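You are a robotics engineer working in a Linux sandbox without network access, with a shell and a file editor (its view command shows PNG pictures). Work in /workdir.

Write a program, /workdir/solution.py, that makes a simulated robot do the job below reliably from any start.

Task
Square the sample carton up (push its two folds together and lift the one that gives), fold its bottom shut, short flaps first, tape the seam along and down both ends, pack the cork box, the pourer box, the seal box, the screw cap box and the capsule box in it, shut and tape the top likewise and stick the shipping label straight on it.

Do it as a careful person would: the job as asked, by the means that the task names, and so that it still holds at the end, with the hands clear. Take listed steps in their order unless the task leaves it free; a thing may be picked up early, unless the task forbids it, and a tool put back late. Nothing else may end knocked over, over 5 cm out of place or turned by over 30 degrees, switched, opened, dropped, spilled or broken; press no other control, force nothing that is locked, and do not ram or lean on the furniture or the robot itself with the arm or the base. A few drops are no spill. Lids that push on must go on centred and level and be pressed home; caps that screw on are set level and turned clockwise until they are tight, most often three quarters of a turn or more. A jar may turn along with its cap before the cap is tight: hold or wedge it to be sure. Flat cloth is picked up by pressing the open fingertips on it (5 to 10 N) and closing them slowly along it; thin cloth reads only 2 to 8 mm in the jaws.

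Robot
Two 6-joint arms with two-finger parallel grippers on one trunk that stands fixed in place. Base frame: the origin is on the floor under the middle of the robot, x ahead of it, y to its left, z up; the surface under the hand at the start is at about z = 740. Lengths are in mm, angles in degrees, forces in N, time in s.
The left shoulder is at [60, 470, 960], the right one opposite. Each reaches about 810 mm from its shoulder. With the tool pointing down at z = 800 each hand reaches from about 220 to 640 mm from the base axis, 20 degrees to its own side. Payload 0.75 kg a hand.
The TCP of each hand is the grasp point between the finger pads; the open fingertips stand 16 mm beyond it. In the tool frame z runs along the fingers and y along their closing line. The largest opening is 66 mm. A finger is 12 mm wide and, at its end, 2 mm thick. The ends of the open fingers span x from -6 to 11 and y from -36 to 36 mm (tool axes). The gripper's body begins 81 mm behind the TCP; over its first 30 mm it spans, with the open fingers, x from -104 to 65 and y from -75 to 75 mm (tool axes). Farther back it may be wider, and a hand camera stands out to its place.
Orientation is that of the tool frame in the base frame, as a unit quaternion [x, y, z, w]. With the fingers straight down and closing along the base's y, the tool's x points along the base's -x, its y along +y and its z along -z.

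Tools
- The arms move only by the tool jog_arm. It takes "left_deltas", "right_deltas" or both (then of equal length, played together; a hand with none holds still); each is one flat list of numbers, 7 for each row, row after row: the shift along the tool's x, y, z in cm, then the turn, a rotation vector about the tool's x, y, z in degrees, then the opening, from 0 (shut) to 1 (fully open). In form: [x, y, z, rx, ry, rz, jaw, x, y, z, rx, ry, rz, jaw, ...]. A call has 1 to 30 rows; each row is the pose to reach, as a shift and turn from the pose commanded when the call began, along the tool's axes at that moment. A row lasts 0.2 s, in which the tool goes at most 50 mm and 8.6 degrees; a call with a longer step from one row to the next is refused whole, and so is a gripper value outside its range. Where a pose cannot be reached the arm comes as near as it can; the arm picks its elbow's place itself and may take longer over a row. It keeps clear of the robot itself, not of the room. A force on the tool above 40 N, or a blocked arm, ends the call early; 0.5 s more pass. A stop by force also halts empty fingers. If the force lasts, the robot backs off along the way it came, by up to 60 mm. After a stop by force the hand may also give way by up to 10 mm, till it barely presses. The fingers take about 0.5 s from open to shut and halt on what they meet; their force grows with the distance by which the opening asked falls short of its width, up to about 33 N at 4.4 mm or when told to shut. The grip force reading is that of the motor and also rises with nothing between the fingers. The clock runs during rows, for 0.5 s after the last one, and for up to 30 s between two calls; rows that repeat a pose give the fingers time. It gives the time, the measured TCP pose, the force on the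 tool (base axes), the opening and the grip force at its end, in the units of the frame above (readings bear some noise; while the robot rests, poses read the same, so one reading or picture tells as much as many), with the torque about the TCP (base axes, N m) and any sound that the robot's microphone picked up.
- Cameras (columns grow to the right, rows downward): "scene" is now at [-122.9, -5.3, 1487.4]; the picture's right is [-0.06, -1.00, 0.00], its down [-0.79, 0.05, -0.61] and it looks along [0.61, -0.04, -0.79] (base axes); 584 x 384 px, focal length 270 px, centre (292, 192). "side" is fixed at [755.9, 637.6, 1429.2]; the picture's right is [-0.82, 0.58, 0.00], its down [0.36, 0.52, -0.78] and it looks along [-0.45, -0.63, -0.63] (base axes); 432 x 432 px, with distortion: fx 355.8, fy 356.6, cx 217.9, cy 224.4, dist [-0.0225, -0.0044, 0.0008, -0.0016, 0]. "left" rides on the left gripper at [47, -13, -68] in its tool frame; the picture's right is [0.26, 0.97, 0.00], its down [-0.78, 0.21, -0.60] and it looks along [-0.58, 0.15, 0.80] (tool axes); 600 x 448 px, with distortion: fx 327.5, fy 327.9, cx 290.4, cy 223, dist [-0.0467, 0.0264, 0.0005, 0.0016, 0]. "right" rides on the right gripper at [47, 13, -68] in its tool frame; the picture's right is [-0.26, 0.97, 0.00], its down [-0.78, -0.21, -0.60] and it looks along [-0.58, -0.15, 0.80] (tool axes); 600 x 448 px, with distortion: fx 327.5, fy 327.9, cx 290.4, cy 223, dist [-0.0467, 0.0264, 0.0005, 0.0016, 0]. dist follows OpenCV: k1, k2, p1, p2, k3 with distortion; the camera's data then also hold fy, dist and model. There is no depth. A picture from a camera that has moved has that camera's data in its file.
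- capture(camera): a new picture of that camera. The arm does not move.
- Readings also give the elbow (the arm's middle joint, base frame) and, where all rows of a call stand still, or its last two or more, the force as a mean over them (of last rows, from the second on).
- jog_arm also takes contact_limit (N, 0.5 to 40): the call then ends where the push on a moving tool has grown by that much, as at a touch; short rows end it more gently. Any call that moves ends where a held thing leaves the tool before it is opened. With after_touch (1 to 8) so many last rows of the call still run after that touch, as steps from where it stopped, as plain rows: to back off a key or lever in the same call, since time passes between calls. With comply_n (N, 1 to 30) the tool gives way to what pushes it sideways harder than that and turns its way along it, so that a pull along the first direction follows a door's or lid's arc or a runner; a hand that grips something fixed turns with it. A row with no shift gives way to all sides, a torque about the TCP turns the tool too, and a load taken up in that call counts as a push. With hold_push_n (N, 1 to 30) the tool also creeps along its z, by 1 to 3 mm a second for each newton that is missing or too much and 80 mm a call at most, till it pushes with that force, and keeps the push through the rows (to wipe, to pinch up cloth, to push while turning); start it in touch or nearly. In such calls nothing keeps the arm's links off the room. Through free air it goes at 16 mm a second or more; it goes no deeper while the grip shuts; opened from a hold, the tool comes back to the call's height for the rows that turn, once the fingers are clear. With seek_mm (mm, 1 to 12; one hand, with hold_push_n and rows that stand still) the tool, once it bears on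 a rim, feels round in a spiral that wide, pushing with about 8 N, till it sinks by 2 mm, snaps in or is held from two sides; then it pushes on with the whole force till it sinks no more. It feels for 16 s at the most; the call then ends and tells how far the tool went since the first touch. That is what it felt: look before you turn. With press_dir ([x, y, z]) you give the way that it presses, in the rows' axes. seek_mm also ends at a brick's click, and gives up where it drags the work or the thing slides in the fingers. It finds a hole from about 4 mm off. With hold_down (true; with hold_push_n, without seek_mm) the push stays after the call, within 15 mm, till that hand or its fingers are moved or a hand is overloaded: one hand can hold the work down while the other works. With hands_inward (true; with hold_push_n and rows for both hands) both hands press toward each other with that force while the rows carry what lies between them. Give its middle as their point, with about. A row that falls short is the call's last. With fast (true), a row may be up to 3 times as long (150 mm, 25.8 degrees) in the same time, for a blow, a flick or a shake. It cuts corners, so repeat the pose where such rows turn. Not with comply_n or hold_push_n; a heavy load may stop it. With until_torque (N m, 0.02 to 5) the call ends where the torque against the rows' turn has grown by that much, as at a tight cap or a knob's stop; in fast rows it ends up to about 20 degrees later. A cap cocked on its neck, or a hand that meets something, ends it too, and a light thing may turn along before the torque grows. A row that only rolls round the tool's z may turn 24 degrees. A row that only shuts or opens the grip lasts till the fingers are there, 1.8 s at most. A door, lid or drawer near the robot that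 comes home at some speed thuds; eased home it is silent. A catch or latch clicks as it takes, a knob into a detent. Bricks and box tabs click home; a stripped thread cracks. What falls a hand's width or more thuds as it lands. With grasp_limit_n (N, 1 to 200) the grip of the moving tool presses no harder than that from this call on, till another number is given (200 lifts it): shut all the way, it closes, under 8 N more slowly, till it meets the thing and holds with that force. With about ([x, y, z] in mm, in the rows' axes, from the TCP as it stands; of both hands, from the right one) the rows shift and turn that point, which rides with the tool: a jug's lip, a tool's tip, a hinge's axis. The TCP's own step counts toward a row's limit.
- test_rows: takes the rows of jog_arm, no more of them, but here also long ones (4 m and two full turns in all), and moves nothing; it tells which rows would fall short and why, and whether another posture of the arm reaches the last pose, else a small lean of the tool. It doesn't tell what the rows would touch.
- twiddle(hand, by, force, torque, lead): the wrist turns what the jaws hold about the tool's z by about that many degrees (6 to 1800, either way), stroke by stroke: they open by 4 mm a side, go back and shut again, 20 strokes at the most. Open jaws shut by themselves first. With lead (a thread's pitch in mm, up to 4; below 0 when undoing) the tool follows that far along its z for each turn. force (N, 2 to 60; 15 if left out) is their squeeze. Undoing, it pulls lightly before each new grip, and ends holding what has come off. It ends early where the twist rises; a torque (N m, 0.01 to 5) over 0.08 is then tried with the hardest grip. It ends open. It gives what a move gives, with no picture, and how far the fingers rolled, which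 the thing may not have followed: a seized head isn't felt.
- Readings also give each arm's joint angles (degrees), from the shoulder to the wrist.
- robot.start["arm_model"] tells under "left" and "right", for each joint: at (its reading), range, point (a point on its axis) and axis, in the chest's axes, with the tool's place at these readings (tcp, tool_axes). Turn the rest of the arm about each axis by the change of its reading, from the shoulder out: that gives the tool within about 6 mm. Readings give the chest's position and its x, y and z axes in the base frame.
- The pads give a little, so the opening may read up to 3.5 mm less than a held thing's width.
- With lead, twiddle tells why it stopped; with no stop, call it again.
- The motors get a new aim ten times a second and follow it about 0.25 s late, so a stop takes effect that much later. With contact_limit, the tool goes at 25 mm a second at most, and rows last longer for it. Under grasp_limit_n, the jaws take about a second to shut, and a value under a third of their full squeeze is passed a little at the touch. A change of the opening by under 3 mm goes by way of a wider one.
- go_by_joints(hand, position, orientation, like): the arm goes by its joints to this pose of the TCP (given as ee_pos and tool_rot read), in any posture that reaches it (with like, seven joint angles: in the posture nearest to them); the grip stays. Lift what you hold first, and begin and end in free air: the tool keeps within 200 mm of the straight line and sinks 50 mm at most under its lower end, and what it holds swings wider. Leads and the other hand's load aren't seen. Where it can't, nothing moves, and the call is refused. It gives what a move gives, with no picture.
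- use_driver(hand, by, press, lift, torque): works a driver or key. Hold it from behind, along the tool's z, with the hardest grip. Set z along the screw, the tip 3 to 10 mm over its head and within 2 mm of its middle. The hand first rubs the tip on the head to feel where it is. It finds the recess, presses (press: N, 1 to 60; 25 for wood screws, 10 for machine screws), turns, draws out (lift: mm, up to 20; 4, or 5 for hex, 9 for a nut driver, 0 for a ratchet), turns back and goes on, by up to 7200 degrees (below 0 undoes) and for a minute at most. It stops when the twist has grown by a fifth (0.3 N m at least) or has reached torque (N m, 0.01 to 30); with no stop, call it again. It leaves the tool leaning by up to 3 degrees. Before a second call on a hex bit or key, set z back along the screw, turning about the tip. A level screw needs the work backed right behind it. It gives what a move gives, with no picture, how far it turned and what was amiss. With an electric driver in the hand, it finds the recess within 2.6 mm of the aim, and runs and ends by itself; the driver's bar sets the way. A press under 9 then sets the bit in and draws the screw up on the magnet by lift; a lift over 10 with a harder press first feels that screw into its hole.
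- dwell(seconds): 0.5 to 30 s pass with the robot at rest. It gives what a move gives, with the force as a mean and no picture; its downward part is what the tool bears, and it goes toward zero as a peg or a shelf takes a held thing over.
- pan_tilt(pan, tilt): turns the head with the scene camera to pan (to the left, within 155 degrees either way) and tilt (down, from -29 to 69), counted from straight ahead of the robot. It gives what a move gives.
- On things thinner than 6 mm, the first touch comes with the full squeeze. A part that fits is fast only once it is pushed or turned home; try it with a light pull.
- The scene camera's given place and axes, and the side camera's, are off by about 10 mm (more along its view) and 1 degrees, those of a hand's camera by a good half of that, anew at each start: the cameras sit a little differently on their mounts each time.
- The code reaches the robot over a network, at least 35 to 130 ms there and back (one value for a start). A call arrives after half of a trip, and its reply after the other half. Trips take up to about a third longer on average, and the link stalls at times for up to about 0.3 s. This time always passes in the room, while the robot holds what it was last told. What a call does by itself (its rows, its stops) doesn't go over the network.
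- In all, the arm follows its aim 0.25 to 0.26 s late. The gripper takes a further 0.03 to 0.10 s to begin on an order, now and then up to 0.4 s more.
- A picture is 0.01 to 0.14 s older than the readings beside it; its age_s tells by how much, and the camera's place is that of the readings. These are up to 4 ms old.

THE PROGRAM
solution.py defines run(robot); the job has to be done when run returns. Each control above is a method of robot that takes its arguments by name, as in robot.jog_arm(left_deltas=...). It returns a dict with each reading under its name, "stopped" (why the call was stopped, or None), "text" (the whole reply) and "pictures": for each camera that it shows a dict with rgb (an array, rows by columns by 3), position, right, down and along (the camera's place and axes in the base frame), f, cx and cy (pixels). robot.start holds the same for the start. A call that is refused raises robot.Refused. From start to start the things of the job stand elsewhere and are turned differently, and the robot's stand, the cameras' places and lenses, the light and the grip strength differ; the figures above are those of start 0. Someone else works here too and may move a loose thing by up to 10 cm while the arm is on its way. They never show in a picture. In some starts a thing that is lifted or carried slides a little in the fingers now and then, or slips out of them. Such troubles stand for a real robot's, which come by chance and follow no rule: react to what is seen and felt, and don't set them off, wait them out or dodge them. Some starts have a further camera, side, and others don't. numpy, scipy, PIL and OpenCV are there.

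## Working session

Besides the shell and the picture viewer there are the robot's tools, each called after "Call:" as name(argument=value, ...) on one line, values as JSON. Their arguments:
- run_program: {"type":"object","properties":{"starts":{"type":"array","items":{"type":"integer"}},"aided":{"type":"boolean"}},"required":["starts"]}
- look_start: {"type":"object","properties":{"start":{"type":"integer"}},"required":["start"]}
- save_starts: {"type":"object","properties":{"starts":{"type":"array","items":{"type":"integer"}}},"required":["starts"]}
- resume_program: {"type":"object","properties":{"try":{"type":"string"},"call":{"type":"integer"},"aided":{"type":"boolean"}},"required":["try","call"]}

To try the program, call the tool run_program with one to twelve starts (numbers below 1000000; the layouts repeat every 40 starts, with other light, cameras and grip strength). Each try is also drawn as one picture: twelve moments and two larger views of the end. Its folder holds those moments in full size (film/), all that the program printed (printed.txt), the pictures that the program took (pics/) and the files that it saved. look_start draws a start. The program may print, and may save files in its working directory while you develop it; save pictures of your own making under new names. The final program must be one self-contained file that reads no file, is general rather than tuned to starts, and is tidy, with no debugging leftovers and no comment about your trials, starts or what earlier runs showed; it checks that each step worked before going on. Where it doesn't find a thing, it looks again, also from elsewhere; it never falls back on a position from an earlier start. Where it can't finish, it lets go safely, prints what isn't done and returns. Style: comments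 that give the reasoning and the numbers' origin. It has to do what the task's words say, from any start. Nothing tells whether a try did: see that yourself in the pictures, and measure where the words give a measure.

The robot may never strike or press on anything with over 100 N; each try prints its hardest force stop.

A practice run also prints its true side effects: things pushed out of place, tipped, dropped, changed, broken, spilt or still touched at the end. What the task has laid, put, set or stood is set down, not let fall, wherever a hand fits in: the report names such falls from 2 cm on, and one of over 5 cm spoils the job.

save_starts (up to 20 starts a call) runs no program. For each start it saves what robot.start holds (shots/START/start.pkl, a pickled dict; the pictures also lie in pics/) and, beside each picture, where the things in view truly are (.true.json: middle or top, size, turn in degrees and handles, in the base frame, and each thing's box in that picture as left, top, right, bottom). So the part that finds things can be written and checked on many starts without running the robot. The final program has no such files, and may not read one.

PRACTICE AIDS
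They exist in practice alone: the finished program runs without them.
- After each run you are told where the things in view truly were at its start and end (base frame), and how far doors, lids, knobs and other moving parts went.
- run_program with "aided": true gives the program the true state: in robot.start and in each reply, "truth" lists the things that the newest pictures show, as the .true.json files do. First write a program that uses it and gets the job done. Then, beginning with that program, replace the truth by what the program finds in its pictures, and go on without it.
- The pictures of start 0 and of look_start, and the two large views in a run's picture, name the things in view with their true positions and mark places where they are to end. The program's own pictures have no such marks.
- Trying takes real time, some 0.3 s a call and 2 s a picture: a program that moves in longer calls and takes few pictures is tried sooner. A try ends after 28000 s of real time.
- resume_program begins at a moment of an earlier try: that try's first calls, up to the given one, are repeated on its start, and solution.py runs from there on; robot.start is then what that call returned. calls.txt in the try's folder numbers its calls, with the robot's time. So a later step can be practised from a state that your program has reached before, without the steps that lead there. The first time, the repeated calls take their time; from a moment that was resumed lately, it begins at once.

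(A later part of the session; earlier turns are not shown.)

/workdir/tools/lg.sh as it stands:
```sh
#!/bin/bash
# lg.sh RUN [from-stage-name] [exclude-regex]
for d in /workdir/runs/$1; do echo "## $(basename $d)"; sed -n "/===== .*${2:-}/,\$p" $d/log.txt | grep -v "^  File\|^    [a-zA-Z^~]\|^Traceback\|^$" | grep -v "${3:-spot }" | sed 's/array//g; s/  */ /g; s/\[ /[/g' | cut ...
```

Call:
run_program(starts=[98,106,110,52,54,55,57,59], aided=true)

```text
start 98: the program ran to its end; ended at 138 s after 58 calls; force stops 0; side effects: none; picture: runs/090_start98/film.png
truly, at the start (base frame, mm): sample carton middle [320.0, -260.0, 742.0], turned -95.0 degrees; cork box middle [305.0, -55.0, 759.0], turned 85.0 degrees; sample carton inside top [276.0, -257.0, 828.0], turned -95.0 degrees; pourer box middle [340.0, 207.0, 760.0], turned -74.0 degrees; seal box middle [399.0, -18.0, 757.0], turned -70.0 degrees; screw cap box middle [253.0, 99.0, 758.0], turned -175.0 degrees; capsule box middle [448.0, 220.0, 760.0], turned -36.0 degrees; shipping label middle [551.0, -18.0, 815.0], turned -100.0 degrees; sample carton back top flap middle [399.0, -438.0, 752.0], turned to 0.0 degrees (shut 90.0, open 0.0); sample carton back wall middle [306.0, -430.0, 752.0], turned to 178.0 degrees (shut 90.0, open 0.0); sample carton front top flap middle [414.0, -268.0, 742.0], turned to 0.0 degrees (shut 90.0, open 0.0); sample carton left top flap middle [413.0, -233.0, 749.0], turned to 0.0 degrees (shut 90.0, open 0.0); sample carton left wall middle [323.0, -225.0, 749.0], turned to 2.0 degrees (shut 90.0, open 0.0); sample carton back bottom flap middle [212.0, -422.0, 752.0], turned to 0.0 degrees (shut 90.0, open 0.0); label feeder middle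 [577.0, -23.0, 777.0], turned -100.0 degrees; leaflet middle [683.0, -332.0, 873.0], turned -99.0 degrees
truly, at the end (base frame, mm): sample carton middle [320.0, -260.0, 742.0], turned -95.0 degrees; cork box middle [305.0, -55.0, 759.0], turned 85.0 degrees; sample carton inside top [276.0, -257.0, 828.0], turned -95.0 degrees; pourer box middle [340.0, 207.0, 760.0], turned -74.0 degrees; seal box middle [399.0, -18.0, 757.0], turned -70.0 degrees; screw cap box middle [253.0, 99.0, 758.0], turned -175.0 degrees; capsule box middle [448.0, 220.0, 760.0], turned -36.0 degrees; shipping label middle [551.0, -18.0, 815.0], turned -100.0 degrees; red tape gun middle [374.0, -677.0, 769.0], turned 30.0 degrees; clamp disc middle [275.0, 715.0, 750.0], turned -90.0 degrees
truly, parts that move: sample carton back top flap turns from 90 (shut) to 0 (open) degrees: 0 at the start, 0 to 0 on the way, 0 at the end; sample carton back wall turns from 90 (shut) to 0 (open) degrees: 178 at the start, 178 to 178 on the way, 178 at the end; sample carton front top flap turns from 90 (shut) to 0 (open) degrees: 0 at the start, 0 to 0 on the way, 0 at the end; sample carton left top flap turns from 90 (shut) to 0 (open) degrees: 0 at the start, 0 to 0 on the way, 0 at the end; sample carton left wall turns from 90 (shut) to 0 (open) degrees: 2 at the start, 2 to 2 on the way, 2 at the end; sample carton back bottom flap turns from 90 (shut) to 0 (open) degrees: 0 at the start, 0 to 0 on the way, 0 at the end; sample carton front bottom flap turns from 90 (shut) to 0 (open) degrees: 0 at the start, 0 to 0 on the way, 0 at the end; sample carton left bottom flap turns from 90 (shut) to 0 (open) degrees: 0 at the start, 0 to 0 on the way, 0 at the end
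FAILED lay_out Stuck('there is no way to tape the carton')

start 106: the program ran to its end; ended at 776 s after 427 calls; force stops 0; side effects: sample carton back bottom is still touched; sample carton front bottom is still touched; picture: runs/090_start106/film.png
truly, at the start (base frame, mm): sample carton middle [428.0, -140.0, 742.0], turned -90.0 degrees; cork box middle [295.0, 75.0, 759.0], turned -87.0 degrees; sample carton inside top [383.0, -140.0, 828.0], turned -90.0 degrees; pourer box middle [366.0, 53.0, 760.0], turned -93.0 degrees; seal box middle [450.0, 64.0, 757.0], turned 164.0 degrees; screw cap box middle [292.0, 189.0, 758.0], turned 85.0 degrees; capsule box middle [438.0, 238.0, 760.0], turned -9.0 degrees; shipping label middle [572.0, 122.0, 815.0], turned -80.0 degrees; sample carton left bottom flap middle [338.0, -105.0, 749.0], turned to 0.0 degrees (shut 90.0, open 0.0); sample carton front bottom flap middle [334.0, -140.0, 742.0], turned to 0.0 degrees (shut 90.0, open 0.0); sample carton left wall middle [428.0, -105.0, 749.0], turned to 2.0 degrees (shut 90.0, open 0.0); sample carton back bottom flap middle [334.0, -310.0, 752.0], turned to 0.0 degrees (shut 90.0, open 0.0); sample carton left top flap middle [518.0, -105.0, 749.0], turned to 0.0 degrees (shut 90.0, open 0.0); sample carton front top flap middle [522.0, -140.0, 742.0], turned to 0.0 degrees (shut 90.0, open 0.0); sample carton back wall middle [428.0, -310.0, 752.0], turned to 178.0 degrees (shut 90.0, open 0.0); label feeder middle [598.0, 127.0, 777.0], turned -80.0 degrees
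truly, at the end (base frame, mm): sample carton middle [311.0, -251.0, 876.0], turned -49.0 degrees; cork box middle [281.0, 362.0, 759.0], turned 179.0 degrees; sample carton inside top [376.0, -194.0, 921.0], turned -49.0 degrees; pourer box middle [521.0, 364.0, 760.0], turned -179.0 degrees; seal box middle [398.0, 361.0, 757.0], turned 2.0 degrees; screw cap box middle [292.0, 189.0, 758.0], turned 85.0 degrees; capsule box middle [438.0, 238.0, 760.0], turned -9.0 degrees; shipping label middle [572.0, 122.0, 815.0], turned -80.0 degrees; sample carton left bottom flap middle [324.0, -134.0, 923.0], turned to 90.0 degrees (shut 90.0, open 0.0); sample carton left wall middle [295.0, -102.0, 876.0], turned to 90.0 degrees (shut 90.0, open 0.0); sample carton back bottom flap middle [408.0, -164.0, 927.0], turned to 90.3 degrees (shut 90.0, open 0.0); sample carton front bottom flap middle [343.0, -222.0, 927.0], turned to 90.3 degrees (shut 90.0, open 0.0); sample carton back wall middle [441.0, -136.0, 876.0], turned to 90.0 degrees (shut 90.0, open 0.0); sample carton left top flap middle [295.0, -102.0, 786.0], turned to -0.1 degrees (shut 90.0, open 0.0); sample carton right bottom flap middle [428.0, -252.0, 923.0], turned to 90.0 degrees (shut 90.0, open 0.0); red tape gun middle [416.0, -569.0, 769.0], turned -9.0 degrees
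truly, parts that move: sample carton left bottom flap turns from 90 (shut) to 0 (open) degrees: 0 at the start, 0 to 92.8 on the way, 90 at the end; sample carton front bottom flap turns from 90 (shut) to 0 (open) degrees: 0 at the start, -1.6 to 90.3 on the way, 90.3 at the end; sample carton left wall turns from 90 (shut) to 0 (open) degrees: 2 at the start, 2 to 127.1 on the way, 90 at the end; sample carton back bottom flap turns from 90 (shut) to 0 (open) degrees: 0 at the start, -2.1 to 90.3 on the way, 90.3 at the end; sample carton left top flap turns from 90 (shut) to 0 (open) degrees: 0 at the start, -0.1 to 0 on the way, -0.1 at the end; sample carton front top flap turns from 90 (shut) to 0 (open) degrees: 0 at the start, -0.2 to 2.1 on the way, -0 at the end; sample carton back wall turns from 90 (shut) to 0 (open) degrees: 178 at the start, 52.9 to 178 on the way, 90 at the end; sample carton right bottom flap turns from 90 (shut) to 0 (open) degrees: -0 at the start, -0 to 92.2 on the way, 90 at the end
Trying again, as the right arm finds no free way to [ 375. -411.  833.].
Trying again, as the tape gun is not in the jaws.
Trying again, as the tape gun is not in the jaws.
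Trying again, as the tape gun is not in the jaws.
FAILED seal Stuck('the tape gun is not in the jaws')

start 110: the program ran to its end; ended at 1466 s after 976 calls; force stops 0; side effects: none; picture: runs/090_start110/film.png
truly, at the start (base frame, mm): sample carton middle [345.0, -165.0, 742.0], turned -90.0 degrees; cork box middle [204.0, 140.0, 759.0], turned -89.0 degrees; sample carton inside top [300.0, -165.0, 828.0], turned -90.0 degrees; pourer box middle [320.0, 50.0, 760.0], turned -93.0 degrees; seal box middle [396.0, 2.0, 757.0], turned -111.0 degrees; screw cap box middle [325.0, 245.0, 758.0], turned -2.0 degrees; capsule box middle [409.0, 156.0, 760.0], turned 58.0 degrees; shipping label middle [505.0, 60.0, 815.0], turned -90.0 degrees; red tape gun middle [374.0, -606.0, 769.0], turned 10.0 degrees; sample carton back top flap middle [439.0, -335.0, 752.0], turned to 0.0 degrees (shut 90.0, open 0.0); label feeder middle [531.0, 60.0, 777.0], turned -90.0 degrees; sample carton back wall middle [345.0, -335.0, 752.0], turned to 178.0 degrees (shut 90.0, open 0.0); sample carton left wall middle [345.0, -130.0, 749.0], turned to 2.0 degrees (shut 90.0, open 0.0); leaflet middle [709.0, -270.0, 873.0], turned -90.0 degrees; sample carton left bottom flap middle [255.0, -130.0, 749.0], turned to 0.0 degrees (shut 90.0, open 0.0); sample carton left top flap middle [435.0, -130.0, 749.0], turned to 0.0 degrees (shut 90.0, open 0.0)
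truly, at the end (base frame, mm): sample carton middle [443.0, -137.0, 792.0], turned -46.0 degrees; cork box middle [418.0, -237.0, 766.0], turned -46.0 degrees; sample carton inside top [381.0, -197.0, 748.0], turned -46.0 degrees; pourer box middle [419.0, -237.0, 805.0], turned 134.0 degrees; seal box middle [374.0, -120.0, 764.0], turned 135.0 degrees; screw cap box middle [328.0, -176.0, 765.0], turned -44.0 degrees; capsule box middle [328.0, -174.0, 803.0], turned -44.0 degrees; shipping label middle [408.0, -165.0, 845.0], turned -136.0 degrees; red tape gun middle [374.0, -610.0, 769.0], turned 8.0 degrees; clamp disc middle [275.0, 765.0, 750.0], turned -90.0 degrees
truly, parts that move: sample carton back top flap turns from 90 (shut) to 0 (open) degrees: 0 at the start, -0.2 to 90.3 on the way, 89.8 at the end; sample carton back wall turns from 90 (shut) to 0 (open) degrees: 178 at the start, 51.1 to 178 on the way, 90.2 at the end; sample carton left wall turns from 90 (shut) to 0 (open) degrees: 2 at the start, 2 to 128.9 on the way, 89.8 at the end; sample carton left bottom flap turns from 90 (shut) to 0 (open) degrees: 0 at the start, 0 to 109.6 on the way, 89.7 at the end; sample carton left top flap turns from 90 (shut) to 0 (open) degrees: 0 at the start, 0 to 99.8 on the way, 90 at the end; sample carton back bottom flap turns from 90 (shut) to 0 (open) degrees: 0 at the start, 0 to 90.3 on the way, 90 at the end; sample carton front top flap turns from 90 (shut) to 0 (open) degrees: 0 at the start, -0.5 to 90.3 on the way, 90.3 at the end; sample carton front bottom flap turns from 90 (shut) to 0 (open) degrees: 0 at the start, 0 to 90.3 on the way, 90 at the end
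Trying again, as the cork box cannot be moved.
Trying again, as the cork box cannot be moved.
Trying again, as the cork box cannot be moved.
Trying again, as the cork box cannot be moved.

start 52: the program ran to its end; ended at 1318 s after 825 calls; force stops 0; side effects: none; picture: runs/090_start52/film.png
truly, at the start (base frame, mm): sample carton middle [395.0, -115.0, 742.0], turned -90.0 degrees; cork box middle [285.0, 90.0, 759.0], turned -86.0 degrees; sample carton inside top [350.0, -115.0, 828.0], turned -90.0 degrees; pourer box middle [370.0, 100.0, 760.0], turned -93.0 degrees; seal box middle [394.0, 279.0, 757.0], turned 107.0 degrees; screw cap box middle [298.0, 219.0, 758.0], turned -60.0 degrees; capsule box middle [480.0, 253.0, 760.0], turned 80.0 degrees; shipping label middle [555.0, 110.0, 815.0], turned -90.0 degrees; sample carton left bottom flap middle [305.0, -80.0, 749.0], turned to 0.0 degrees (shut 90.0, open 0.0); sample carton left wall middle [395.0, -80.0, 749.0], turned to 2.0 degrees (shut 90.0, open 0.0); sample carton front bottom flap middle [301.0, -115.0, 742.0], turned to 0.0 degrees (shut 90.0, open 0.0); sample carton left top flap middle [485.0, -80.0, 749.0], turned to 0.0 degrees (shut 90.0, open 0.0); sample carton front top flap middle [489.0, -115.0, 742.0], turned to 0.0 degrees (shut 90.0, open 0.0); sample carton back bottom flap middle [301.0, -285.0, 752.0], turned to 0.0 degrees (shut 90.0, open 0.0); sample carton back wall middle [395.0, -285.0, 752.0], turned to 178.0 degrees (shut 90.0, open 0.0); label feeder middle [581.0, 110.0, 777.0], turned -90.0 degrees
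truly, at the end (base frame, mm): cork box middle [428.0, -249.0, 766.0], turned 134.0 degrees; sample carton inside top [376.0, -203.0, 748.0], turned -45.0 degrees; pourer box middle [421.0, -239.0, 805.0], turned 137.0 degrees; seal box middle [368.0, -135.0, 764.0], turned -44.0 degrees; screw cap box middle [325.0, -190.0, 765.0], turned 140.0 degrees; capsule box middle [326.0, -183.0, 803.0], turned -41.0 degrees; shipping label middle [408.0, -170.0, 845.0], turned -135.0 degrees; red tape gun middle [427.0, -556.0, 769.0], turned 10.0 degrees
truly, parts that move: sample carton left bottom flap turns from 90 (shut) to 0 (open) degrees: 0 at the start, 0 to 121.5 on the way, 89.7 at the end; sample carton left wall turns from 90 (shut) to 0 (open) degrees: 2 at the start, 2 to 127.5 on the way, 89.7 at the end; sample carton front bottom flap turns from 90 (shut) to 0 (open) degrees: 0 at the start, 0 to 90.3 on the way, 90 at the end; sample carton left top flap turns from 90 (shut) to 0 (open) degrees: 0 at the start, 0 to 99.5 on the way, 89.9 at the end; sample carton front top flap turns from 90 (shut) to 0 (open) degrees: 0 at the start, -0.1 to 90.3 on the way, 90.2 at the end; sample carton back bottom flap turns from 90 (shut) to 0 (open) degrees: 0 at the start, 0 to 90.3 on the way, 90 at the end; sample carton back wall turns from 90 (shut) to 0 (open) degrees: 178 at the start, 52.5 to 178 on the way, 90.3 at the end; sample carton right bottom flap turns from 90 (shut) to 0 (open) degrees: -0 at the start, -0 to 100.7 on the way, 89.7 at the end
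Folding again, as a long flap does not give.
Folding again, as the flaps jam.

start 54: the program ran to its end; ended at 1078 s after 625 calls; force stops 0; side effects: none; picture: runs/090_start54/film.png
truly, at the start (base frame, mm): sample carton middle [317.0, -156.0, 742.0], turned -71.0 degrees; cork box middle [302.0, 179.0, 759.0], turned -21.0 degrees; sample carton inside top [275.0, -171.0, 828.0], turned -71.0 degrees; pourer box middle [320.0, 45.0, 760.0], turned 45.0 degrees; seal box middle [492.0, 133.0, 757.0], turned -65.0 degrees; screw cap box middle [289.0, 346.0, 758.0], turned 20.0 degrees; capsule box middle [427.0, 282.0, 760.0], turned 133.0 degrees; shipping label middle [592.0, 99.0, 815.0], turned -103.0 degrees; sample carton left wall middle [305.0, -123.0, 749.0], turned to 2.0 degrees (shut 90.0, open 0.0); sample carton left bottom flap middle [220.0, -153.0, 749.0], turned to 0.0 degrees (shut 90.0, open 0.0); sample carton front bottom flap middle [228.0, -187.0, 742.0], turned to 0.0 degrees (shut 90.0, open 0.0); sample carton left top flap middle [390.0, -93.0, 749.0], turned to 0.0 degrees (shut 90.0, open 0.0); sample carton front top flap middle [405.0, -125.0, 742.0], turned to 0.0 degrees (shut 90.0, open 0.0); sample carton back wall middle [373.0, -317.0, 752.0], turned to 178.0 degrees (shut 90.0, open 0.0); sample carton back bottom flap middle [284.0, -348.0, 752.0], turned to 0.0 degrees (shut 90.0, open 0.0); sample carton back top flap middle [461.0, -285.0, 752.0], turned to 0.0 degrees (shut 90.0, open 0.0)
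truly, at the end (base frame, mm): sample carton middle [451.0, -140.0, 792.0], turned -53.0 degrees; cork box middle [419.0, -240.0, 766.0], turned -53.0 degrees; sample carton inside top [382.0, -193.0, 748.0], turned -53.0 degrees; pourer box middle [414.0, -237.0, 805.0], turned -52.0 degrees; seal box middle [397.0, -129.0, 764.0], turned 123.0 degrees; screw cap box middle [330.0, -174.0, 765.0], turned -53.0 degrees; capsule box middle [339.0, -172.0, 803.0], turned -51.0 degrees; shipping label middle [418.0, -164.0, 845.0], turned -142.0 degrees; clamp disc middle [325.0, 815.0, 750.0], turned -90.0 degrees
truly, parts that move: sample carton left wall turns from 90 (shut) to 0 (open) degrees: 2 at the start, 2 to 127.4 on the way, 87.7 at the end; sample carton left bottom flap turns from 90 (shut) to 0 (open) degrees: 0 at the start, 0 to 98.1 on the way, 89.7 at the end; sample carton front bottom flap turns from 90 (shut) to 0 (open) degrees: 0 at the start, -1.2 to 90.3 on the way, 90 at the end; sample carton left top flap turns from 90 (shut) to 0 (open) degrees: 0 at the start, 0 to 99.8 on the way, 89.9 at the end; sample carton front top flap turns from 90 (shut) to 0 (open) degrees: 0 at the start, -0.8 to 90.3 on the way, 90.2 at the end; sample carton back wall turns from 90 (shut) to 0 (open) degrees: 178 at the start, 52.6 to 178 on the way, 92.3 at the end; sample carton back bottom flap turns from 90 (shut) to 0 (open) degrees: 0 at the start, -2 to 90.3 on the way, 90 at the end; sample carton back top flap turns from 90 (shut) to 0 (open) degrees: 0 at the start, -1.5 to 90.3 on the way, 89.7 at the end

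start 55: the program ran to its end; ended at 1048 s after 589 calls; force stops 0; side effects: none; picture: runs/090_start55/film.png
truly, at the start (base frame, mm): sample carton middle [395.0, -215.0, 742.0], turned -90.0 degrees; cork box middle [273.0, 47.0, 759.0], turned 51.0 degrees; sample carton inside top [350.0, -215.0, 828.0], turned -90.0 degrees; pourer box middle [455.0, -35.0, 760.0], turned -47.0 degrees; seal box middle [552.0, 141.0, 757.0], turned 94.0 degrees; screw cap box middle [360.0, 204.0, 758.0], turned -101.0 degrees; capsule box middle [430.0, 110.0, 760.0], turned 4.0 degrees; shipping label middle [555.0, 10.0, 815.0], turned -90.0 degrees; sample carton left wall middle [395.0, -180.0, 749.0], turned to 2.0 degrees (shut 90.0, open 0.0); sample carton back wall middle [395.0, -385.0, 752.0], turned to 178.0 degrees (shut 90.0, open 0.0); sample carton front bottom flap middle [301.0, -215.0, 742.0], turned to 0.0 degrees (shut 90.0, open 0.0); sample carton left bottom flap middle [305.0, -180.0, 749.0], turned to 0.0 degrees (shut 90.0, open 0.0); sample carton front top flap middle [489.0, -215.0, 742.0], turned to 0.0 degrees (shut 90.0, open 0.0); sample carton left top flap middle [485.0, -180.0, 749.0], turned to 0.0 degrees (shut 90.0, open 0.0); sample carton back bottom flap middle [301.0, -385.0, 752.0], turned to 0.0 degrees (shut 90.0, open 0.0); sample carton back top flap middle [489.0, -385.0, 752.0], turned to 0.0 degrees (shut 90.0, open 0.0)
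truly, at the end (base frame, mm): sample carton middle [301.0, -272.0, 876.0], turned -48.0 degrees; cork box middle [504.0, 299.0, 759.0], turned 90.0 degrees; sample carton inside top [366.0, -214.0, 921.0], turned -48.0 degrees; pourer box middle [273.0, 292.0, 760.0], turned -151.0 degrees; seal box middle [552.0, 141.0, 757.0], turned 94.0 degrees; screw cap box middle [360.0, 204.0, 758.0], turned -101.0 degrees; capsule box middle [409.0, 317.0, 760.0], turned 0.0 degrees; shipping label middle [555.0, 10.0, 815.0], turned -90.0 degrees; sample carton right bottom flap middle [419.0, -273.0, 923.0], turned to 90.0 degrees (shut 90.0, open 0.0); sample carton right wall middle [448.0, -305.0, 876.0], turned to 89.3 degrees (shut 90.0, open 0.0); sample carton front bottom flap middle [333.0, -243.0, 927.0], turned to 90.1 degrees (shut 90.0, open 0.0); sample carton back bottom flap middle [400.0, -186.0, 927.0], turned to 90.3 degrees (shut 90.0, open 0.0); sample carton left bottom flap middle [314.0, -156.0, 923.0], turned to 90.0 degrees (shut 90.0, open 0.0); sample carton left wall middle [285.0, -124.0, 876.0], turned to 89.3 degrees (shut 90.0, open 0.0); sample carton right top flap middle [448.0, -306.0, 787.0], turned to -0.0 degrees (shut 90.0, open 0.0); sample carton back wall middle [432.0, -158.0, 876.0], turned to 90.7 degrees (shut 90.0, open 0.0)
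truly, parts that move: sample carton left wall turns from 90 (shut) to 0 (open) degrees: 2 at the start, 2 to 126.2 on the way, 89.3 at the end; sample carton back wall turns from 90 (shut) to 0 (open) degrees: 178 at the start, 53.8 to 178 on the way, 90.7 at the end; sample carton front bottom flap turns from 90 (shut) to 0 (open) degrees: 0 at the start, -1.8 to 90.3 on the way, 90.1 at the end; sample carton left bottom flap turns from 90 (shut) to 0 (open) degrees: 0 at the start, 0 to 113.8 on the way, 90 at the end; sample carton front top flap turns from 90 (shut) to 0 (open) degrees: 0 at the start, -0.3 to 1.9 on the way, 1.8 at the end; sample carton left top flap turns from 90 (shut) to 0 (open) degrees: 0 at the start, 0 to 0 on the way, 0 at the end; sample carton back bottom flap turns from 90 (shut) to 0 (open) degrees: 0 at the start, -2.2 to 90.3 on the way, 90.3 at the end; sample carton back top flap turns from 90 (shut) to 0 (open) degrees: 0 at the start, -1.6 to 1.7 on the way, -1.3 at the end
Trying again, as the tape does not take on the left end and the right end.
Trying again, as the tape does not take on the left end and the right end.
Trying again, as the tape does not take on the right end.
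FAILED seal Stuck('the tape does not take on the right end')

start 57: the program ran to its end; ended at 1085 s after 644 calls; force stops 0; side effects: none; picture: runs/090_start57/film.png
truly, at the start (base frame, mm): sample carton middle [437.0, -90.0, 742.0], turned -89.0 degrees; cork box middle [332.0, 171.0, 759.0], turned -79.0 degrees; sample carton inside top [392.0, -90.0, 828.0], turned -89.0 degrees; pourer box middle [428.0, 104.0, 760.0], turned -98.0 degrees; seal box middle [480.0, 218.0, 757.0], turned -70.0 degrees; screw cap box middle [414.0, 322.0, 758.0], turned -36.0 degrees; capsule box middle [543.0, 344.0, 760.0], turned -42.0 degrees; shipping label middle [590.0, 178.0, 815.0], turned -102.0 degrees; sample carton left bottom flap middle [346.0, -56.0, 749.0], turned to 0.0 degrees (shut 90.0, open 0.0); sample carton front bottom flap middle [343.0, -91.0, 742.0], turned to 0.0 degrees (shut 90.0, open 0.0); sample carton left wall middle [436.0, -54.0, 749.0], turned to 2.0 degrees (shut 90.0, open 0.0); sample carton back bottom flap middle [346.0, -261.0, 752.0], turned to 0.0 degrees (shut 90.0, open 0.0); sample carton back wall middle [440.0, -259.0, 752.0], turned to 178.0 degrees (shut 90.0, open 0.0); sample carton left top flap middle [526.0, -53.0, 749.0], turned to 0.0 degrees (shut 90.0, open 0.0); sample carton front top flap middle [531.0, -88.0, 742.0], turned to 0.0 degrees (shut 90.0, open 0.0); sample carton back top flap middle [534.0, -258.0, 752.0], turned to 0.0 degrees (shut 90.0, open 0.0)
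truly, at the end (base frame, mm): sample carton middle [442.0, -122.0, 792.0], turned -46.0 degrees; cork box middle [418.0, -224.0, 766.0], turned -45.0 degrees; sample carton inside top [379.0, -183.0, 748.0], turned -46.0 degrees; pourer box middle [420.0, -239.0, 805.0], turned 135.0 degrees; seal box middle [387.0, -122.0, 764.0], turned 133.0 degrees; screw cap box middle [320.0, -166.0, 765.0], turned 136.0 degrees; capsule box middle [323.0, -163.0, 803.0], turned 136.0 degrees; shipping label middle [410.0, -149.0, 845.0], turned -135.0 degrees
truly, parts that move: sample carton left bottom flap turns from 90 (shut) to 0 (open) degrees: 0 at the start, 0 to 112.4 on the way, 89.7 at the end; sample carton front bottom flap turns from 90 (shut) to 0 (open) degrees: 0 at the start, 0 to 90.3 on the way, 90 at the end; sample carton left wall turns from 90 (shut) to 0 (open) degrees: 2 at the start, 2 to 129.3 on the way, 89.5 at the end; sample carton back bottom flap turns from 90 (shut) to 0 (open) degrees: 0 at the start, 0 to 90.3 on the way, 90 at the end; sample carton back wall turns from 90 (shut) to 0 (open) degrees: 178 at the start, 50.7 to 178 on the way, 90.5 at the end; sample carton left top flap turns from 90 (shut) to 0 (open) degrees: 0 at the start, -0.7 to 98.4 on the way, 90 at the end; sample carton front top flap turns from 90 (shut) to 0 (open) degrees: 0 at the start, -0.8 to 90.3 on the way, 90.3 at the end; sample carton back top flap turns from 90 (shut) to 0 (open) degrees: 0 at the start, -1.1 to 90.3 on the way, 89.7 at the end
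Trying again, as the left arm met something on its way: stopped in row 30 (left hand): the held thing left the tool; the commanded pose is now the measured one.

start 59: the program ran to its end; ended at 1792 s after 1045 calls; force stops 0; side effects: none; picture: runs/090_start59/film.png
truly, at the start (base frame, mm): sample carton middle [351.0, -196.0, 742.0], turned -81.0 degrees; cork box middle [334.0, 27.0, 759.0], turned -56.0 degrees; sample carton inside top [306.0, -203.0, 828.0], turned -81.0 degrees; pourer box middle [427.0, 26.0, 760.0], turned -86.0 degrees; seal box middle [358.0, 248.0, 757.0], turned 5.0 degrees; screw cap box middle [517.0, 34.0, 758.0], turned -91.0 degrees; capsule box middle [412.0, 164.0, 760.0], turned 151.0 degrees; shipping label middle [617.0, 120.0, 815.0], turned -108.0 degrees; sample carton back wall middle [378.0, -363.0, 752.0], turned to 178.0 degrees (shut 90.0, open 0.0); sample carton back top flap middle [470.0, -348.0, 752.0], turned to 0.0 degrees (shut 90.0, open 0.0); sample carton front top flap middle [443.0, -181.0, 742.0], turned to 0.0 degrees (shut 90.0, open 0.0); sample carton right wall middle [384.0, -398.0, 745.0], turned to 2.0 degrees (shut 90.0, open 0.0); sample carton left wall middle [345.0, -161.0, 749.0], turned to 2.0 degrees (shut 90.0, open 0.0); sample carton right top flap middle [472.0, -384.0, 745.0], turned to -0.0 degrees (shut 90.0, open 0.0); sample carton left top flap middle [434.0, -147.0, 749.0], turned to 0.0 degrees (shut 90.0, open 0.0); sample carton back bottom flap middle [285.0, -379.0, 752.0], turned to 0.0 degrees (shut 90.0, open 0.0)
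truly, at the end (base frame, mm): cork box middle [416.0, -241.0, 766.0], turned -49.0 degrees; sample carton inside top [377.0, -198.0, 748.0], turned -49.0 degrees; pourer box middle [416.0, -243.0, 805.0], turned -50.0 degrees; seal box middle [385.0, -136.0, 764.0], turned 140.0 degrees; screw cap box middle [325.0, -179.0, 765.0], turned -49.0 degrees; capsule box middle [331.0, -183.0, 803.0], turned -47.0 degrees; shipping label middle [406.0, -167.0, 845.0], turned -139.0 degrees; clamp disc middle [375.0, 765.0, 750.0], turned -90.0 degrees; red tape gun middle [508.0, -648.0, 769.0], turned 10.0 degrees
truly, parts that move: sample carton back wall turns from 90 (shut) to 0 (open) degrees: 178 at the start, 52.5 to 178 on the way, 90.3 at the end; sample carton back top flap turns from 90 (shut) to 0 (open) degrees: 0 at the start, -2.3 to 90.3 on the way, 89.8 at the end; sample carton front top flap turns from 90 (shut) to 0 (open) degrees: 0 at the start, -0.9 to 90.3 on the way, 90.2 at the end; sample carton right wall turns from 90 (shut) to 0 (open) degrees: 2 at the start, 2 to 127.5 on the way, 89.7 at the end; sample carton left wall turns from 90 (shut) to 0 (open) degrees: 2 at the start, 2 to 127.5 on the way, 89.7 at the end; sample carton right top flap turns from 90 (shut) to 0 (open) degrees: -0 at the start, -0 to 98.5 on the way, 90 at the end; sample carton left top flap turns from 90 (shut) to 0 (open) degrees: 0 at the start, 0 to 99.9 on the way, 90 at the end; sample carton back bottom flap turns from 90 (shut) to 0 (open) degrees: 0 at the start, -1.5 to 90.3 on the way, 90 at the end
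Trying again, as the tape does not take on the left end and the right end.
Trying again, as the tape does not take on the left end and the right end.
Trying again, as the tape does not take on the left end.
Trying again, as the tape does not take on the right end.
```

```bash
cd /workdir
W=150 tools/lg.sh 090_start55 seal "spot \|true c\|REPLY None\|carton \[" | head -48
```

```text
## 090_start55
253 ===== 4 seal t 435.9 cpu 36
259 force {'left': [1.0, -7.2, 28.2]}
260 watch pressed lF[1,0,-10][-3,-1,-2] rF[0,0,0][0,1,1] c[365, -205, 876] yaw -48.0 tilt 0.1 th 89.8 [90, 90, 90, 90]
261 force {'left': [0.6, -6.7, 28.5]}
263 v114 reach the tape gun 0 31.1
270 v116 reach the tape gun 0 30.9
278 v117 gun in hand [34.4 -212.8 8.9 -2. ] 65.8
281 watch near 152 -55 lag [1. 4. 4.] bias [0. 0. 0.] lF[1,0,-10][-4,-1,-2] rF[1,0,1][-4,-2,-4] c[366, -206, 876] yaw -48.1 tilt 0.1 th 89.7 [90, 90, 
283 watch wall 136 -40 lag [9. -1. -14.] bias [1. 3. 3.] lF[4,-3,-10][-4,-1,-2] rF[-3,6,-1][-8,4,11] c[365, -206, 876] yaw -48.2 tilt 0.1 th 89.7 [90,
285 watch wall 136 -12 lag [11. 0. -12.] bias [1. 3. -1.] lF[3,-3,-10][-4,-1,-2] rF[-3,6,-1][-10,5,13] c[365, -206, 876] yaw -48.1 tilt 0.1 th 89.7 [9
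287 v121 gun in hand [38.3 -212.9 11. -3.7] 44.9
288 watch over 108 24 lag [18. 13. -1.] bias [1. 3. -2.] lF[1,0,-9][-4,-2,-2] rF[0,0,0][-11,14,2] c[365, -206, 876] yaw -48.1 tilt 0.1 th 89.7 [90, 90
290 v123 gun in hand [38.8 -212.9 12. 1.7] 57.5
291 watch top 80 14 lag [2. -6. 7.] bias [15. 13. -3.] lF[1,1,-10][-4,-1,-2] rF[1,1,-7][-15,9,-3] c[365, -206, 876] yaw -48.1 tilt 0.1 th 89.7 [90, 90
293 v125 gun in hand [38.4 -212.9 13.4 4.2] 53.9
294 watch top 40 14 lag [-1. -3. 6.] bias [16. 9. -3.] lF[1,1,-9][-4,-2,-2] rF[1,1,-7][-14,8,-3] c[365, -206, 876] yaw -48.1 tilt 0.1 th 89.7 [90, 90,
296 v127 gun in hand [37.7 -212.9 15.8 3.6] 42.6
297 watch top -15 14 lag [0. -1. 6.] bias [16. 6. -3.] lF[1,1,-10][-4,-2,-2] rF[0,1,-7][-14,8,-3] c[365, -206, 876] yaw -48.0 tilt 0.1 th 89.7 [90, 90
298 v128 steady the carton (-70, -60, 35, 0) 19.3
302 watch top -65 14 lag [8. 2. 14.] bias [16. 5. -3.] lF[0,0,-10][1,0,0] rF[0,-1,-4][-20,13,-10] c[363, -208, 876] yaw -47.9 tilt 0.1 th 89.7 [90, 90
304 watch top -112 14 lag [1. 6. 25.] bias [22. 7. -3.] lF[0,0,-10][1,0,0] rF[0,0,0][-25,8,-21] c[363, -208, 876] yaw -48.1 tilt 0.1 th 89.6 [90, 90, 
306 watch round -146 -10 lag [-19. -11. 9.] bias [22. 12. -3.] lF[0,0,-10][1,0,0] rF[0,0,0][-2,2,-7] c[363, -207, 876] yaw -48.1 tilt 0.1 th 89.6 [90,
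308 watch wall -136 -35 lag [-21. 5. -5.] bias [7. 2. 5.] lF[0,1,-10][1,0,0] rF[4,-2,-1][4,-15,0] c[363, -207, 876] yaw -48.1 tilt 0.1 th 89.6 [90, 90
310 watch wall -136 -62 lag [-20. 1. -0.] bias [7. 6. 1.] lF[0,1,-10][1,0,0] rF[4,-2,-1][3,-15,0] c[364, -207, 876] yaw -48.0 tilt 0.1 th 89.6 [90, 90
312 watch cut -230 -30 lag [-5. -7. -1.] bias [7. 7. 1.] lF[0,1,-10][1,0,0] rF[0,0,0][-2,1,0] c[364, -207, 876] yaw -48.0 tilt 0.1 th 89.6 [90, 90, 90
312 v134 reach the tape gun 0 31.1
330 v142 tape seam [21, 21, 21, 21, 20, 20, 20, 21, 20, 21, 20, 22, 21, 21, 20, 20, 19, 21, 21, 21, 20, 17, 10] None
330 v142 tape left end [0, 0, 0, 0, 0, 0, 0, 0, 0] None
330 v142 tape right end [0, 0, 0, 0, 0, 0, 1, 0, 0] None
330 v142 trouble the tape does not take on the left end and the right end None
335 true no truth
335 true no truth
341 v146 tape seam [21, 21, 21, 20, 21, 21, 21, 21, 21, 21, 22, 22, 21, 21, 21, 21, 22, 22, 20, 21, 21, 17, 4] None
341 v146 tape left end [0, 0, 0, 0, 0, 0, 0, 0, 0] None
341 v146 tape right end [0, 0, 0, 1, 0, -1, 0, 0, 0] None
348 force {'left': [-0.9, -1.6, 32.7]}
349 watch pressed lF[3,-6,-11][-3,4,-2] rF[-1,-1,1][1,1,-2] c[364, -210, 876] yaw -48.0 tilt 0.2 th 89.6 [90, 90, 90, 90]
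350 force {'left': [-1.5, -4.3, 31.3]}
352 v151 reach the tape gun 0 30.1
353 force {'left': [-1.7, -1.4, 29.4]}
354 force {'left': [-1.5, -2.4, 29.1]}
355 force {'left': [-1.2, -2.9, 28.2]}
356 force {'left': [-1.3, -1.9, 28.4]}
358 v153 reach the tape gun 0 29.9
359 force {'left': [-1.4, -2.3, 28.1]}
361 force {'left': [-1.6, -1.1, 28.7]}
362 force {'left': [-1.3, 0.3, 28.1]}
```

```bash
cd /workdir && cat > tools/tp.sh <<'E'
#!/bin/bash
# tp.sh RUN: compact tape passes
awk '/=====/{if($4=="seal")print $3,$4} /gun in hand/{sub(/.*gun in hand /,""); printf "G%s ",$0} /watch (near|wall|over|top|round|cut|held)/{r=$0; sub(/.* roller/,"",r); if(r==$0)r=""; a=$0; sub(/ bias.*/,"",a); sub(/.*watch /,"",a); sub(/lag /,"",a); printf "%s>%s; ",a,r} /tape (left|right) end/{sub(/.*tape /,""); print "\n  "$0} /trouble/{print "  !!",$0}' /workdir/runs/$1/log.txt | sed 's/  */ /g; s/\[ /[/g; s/\. / /g; s/\.\]/]/g; s/, /,/g; s/ None//; s/ op / o/g' | grep -v '^$'
E
chmod +x tools/tp.sh; tools/tp.sh 090_start55 | cut -c1-900
```

```text
over lF[0,0,0][1,0,1] rF[2,0,-1][-2,-2,2] no truth>; over lF[0,0,0][0,1,0] rF[1,0,-1][-2,-2,2] no truth>; over lF[0,0,1][0,0,0] rF[1,1,-1][-2,-2,2] no truth>; 4 seal
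G[34.4 -212.8 8.9 -2 ] 65.8 near 152 -55 [1 4 4]> [153,-11,-59] o21.8; wall 136 -40 [9 -1 -14]> [140,-13,-41] o25.6; wall 136 -12 [11 0 -12]> [141,-17,-18] o25.8; G[38.3 -212.9 11 -3.7] 44.9 over 108 24 [18 13 -1]> [92,-9,22] o22.6; G[38.8 -212.9 12 1.7] 57.5 top 80 14 [2 -6 7]> [47,1,15] o22.8; G[38.4 -212.9 13.4 4.2] 53.9 top 40 14 [-1 -3 6]> [12,-2,14] o22.8; G[37.7 -212.9 15.8 3.6] 42.6 top -15 14 [0 -1 6]> [-43,-3,14] o22.8; top -65 14 [8 2 14]> [-117,-60,21] o23.6; top -112 14 [1 6 25]> [-135,-32,-10] o22.0; round -146 -10 [-19 -11 9]> [-135,-2,-30] o22.0; wall -136 -35 [-21 5 -5]> [-136,-42,-49] o23.6; wall -136 -62 [-20 1 -0]> [-136,-39,-81] o23.6; cut -230 -30 [-5 -7 -1]> [-249,-25,-35] o22.8; 
 left end [0,0,0,0,0,0,0,0,0]
 right end [0,0,0,0,0,0,1,0,0]
 !! 330 v142 trouble the tape does not take on the left end and the right end
 left end [0,0,0,0,0,0,0,0,0]
 right end [0,0,0,1,0,-1,0,0,0]
G[38.3 -207.1 7.9 -2.4] 78.9 near 152 -55 [1 -2 -1]> [151,-5,-53] o21.8; wall 136 -40 [9 3 -12]> [137,-12,-41] o24.8; wall 136 -12 [10 0 -12]> [137,-12,-15] o25.2; G[36.5 -207.1 12.7 -0.3] 46.7 over 108 24 [17 -6 2]> [85,4,19] o22.0; G[36.9 -207.1 11.7 2.1] 58.5 top 80 14 [-2 4 0]> [62,-10,15] o22.0; G[36.9 -207.1 12.2 3.3] 64.6 top 40 14 [2 3 3]> [14,-10,14] o22.4; G[36.7 -207.1 13.9 3.6] 40.4 top -15 14 [1 2 4]> [-43,-9,14] o22.4; top -65 14 [-1 -6 3]> [-98,-12,14] o23.2; top -112 14 [-6 -4 -1]> [-117,-19,14] o21.8; round -146 -10 [-8 4 8]> [-143,-24,-26] o21.8; wall -136 -35 [-17 8 -5]> [-139,-38,-51] o23.6; wall -136 -62 [-17 3 -1]> [-139,-34,-82] o23.6; cut -230 -30 [-3 -6 -0]> [-246,-4,-39] o22.8; 
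 left end [1,0,0,0,0,0,0,0,1]
 right end [-1,0,1,0,0,0,1,0,0]
 !! 418 v179 trouble the tape does not take on the left end and the right end
 left end [1,0,0,0,1,1,0,0,0]
 right end [0,0,0,0,0,0,0,0,0]
G[33.7 -210 7.6 -1.9] 68.8 near 152 -55 [1 3 1]> [151,-11,-53] o21.8; wall 136 -40 [9 0 -13]> [136,-11,-39] o25.0; wall 136 -12 [10 -1 -14]> [136,-12,-12] o25.2; G[36.7 -210.1 9.7 -3.3] 46.8 over 108 24 [18 10 -0]> [85,-11,23] o22.2; G[37.1 -210.2 10.4 0.9] 57.4 top 80 14 [1 -3 6]> [50,-2,15] o22.6; G[36.6 -210.2 11.7 4.1] 63.3 top 40 14 [1 -1 6]> [10,-3,14] o22.6; G[35.9 -210.2 14.1 4.1] 40.4 top -15 14 [-1 -1 6]> [-43,-5,14] o22.6; top -65 14 [-2 -6 3]> [-94,-11,14] o23.0; top -112 14 [-7 -4 1]> [-109,-18,14] o22.0; round -146 -10 [-6 4 8]> [-145,-15,-25] o21.8; wall -136 -35 [-15 8 -4]> [-138,-30,-51] o23.6; wall -136 -62 [-15 2 0]> [-139,-24,-82] o23.6; cut -230 -30 [-3 -6 -2]> [-251,-14,-35] o23.2; 
 left end [23,23,23,23,7,2,0,0,0]
 right end [0,0,0,-1,-1,0,0,-1,0]
 !! 501 v216 trouble the tape does not take on the right end
 left end [23,23,23,23,8,2,0,0,0]
 right end [-2,0,0,0,0,0,0,1,0]
G[38.5 -206.7 7.4 -2.4] 79.6 near 152 -55 [2 -3 -3]> [150,-4,-52] o21.8; wall 136 -40 [8 2 -13]> [137,-11,-41] o24.6; wall 136 -12 [9 1 -10]> [137,-11,-16] o24.8; G[36.7 -206.7 11.2 -1.1] 46.8 over 108 24 [17 -6 2]> [95,3,17] o22.6; G[37 -206.7 10 1.9] 58.7 top 80 14 [-3 5 1]> [62,-9,15] o21.8; G[36.7 -206.7 11 2.7] 66.7 top 40 14 [1 1 1]> [19,-8,14] o22.0; G[36.4 -206.7 12.6 2.5] 45.8 top -15 14 [0 0 1]> [-36,-7,15] o22.0; top -65 14 [-3 -5 -1]> [-85,-6,14] o22.0; top -112 14 [-14 -2 -3]> [-101,-8,13] o22.0; round -146 -10 [3 4 8]> [-152,-14,-28] o21.8; wall -136 -35 [-13 9 -4]> [-138,-31,-53] o23.6; wall -136 -62 [-13 1 -0]> [-139,-23,-84] o23.6; cut -230 -30 [-2 -7 -4]> [-251,-15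,-36] o23.2; 
 left end [24,23,23,21,8,3,0,0,0]
 right end [0,0,0,1,10,15,16,2,0]
```

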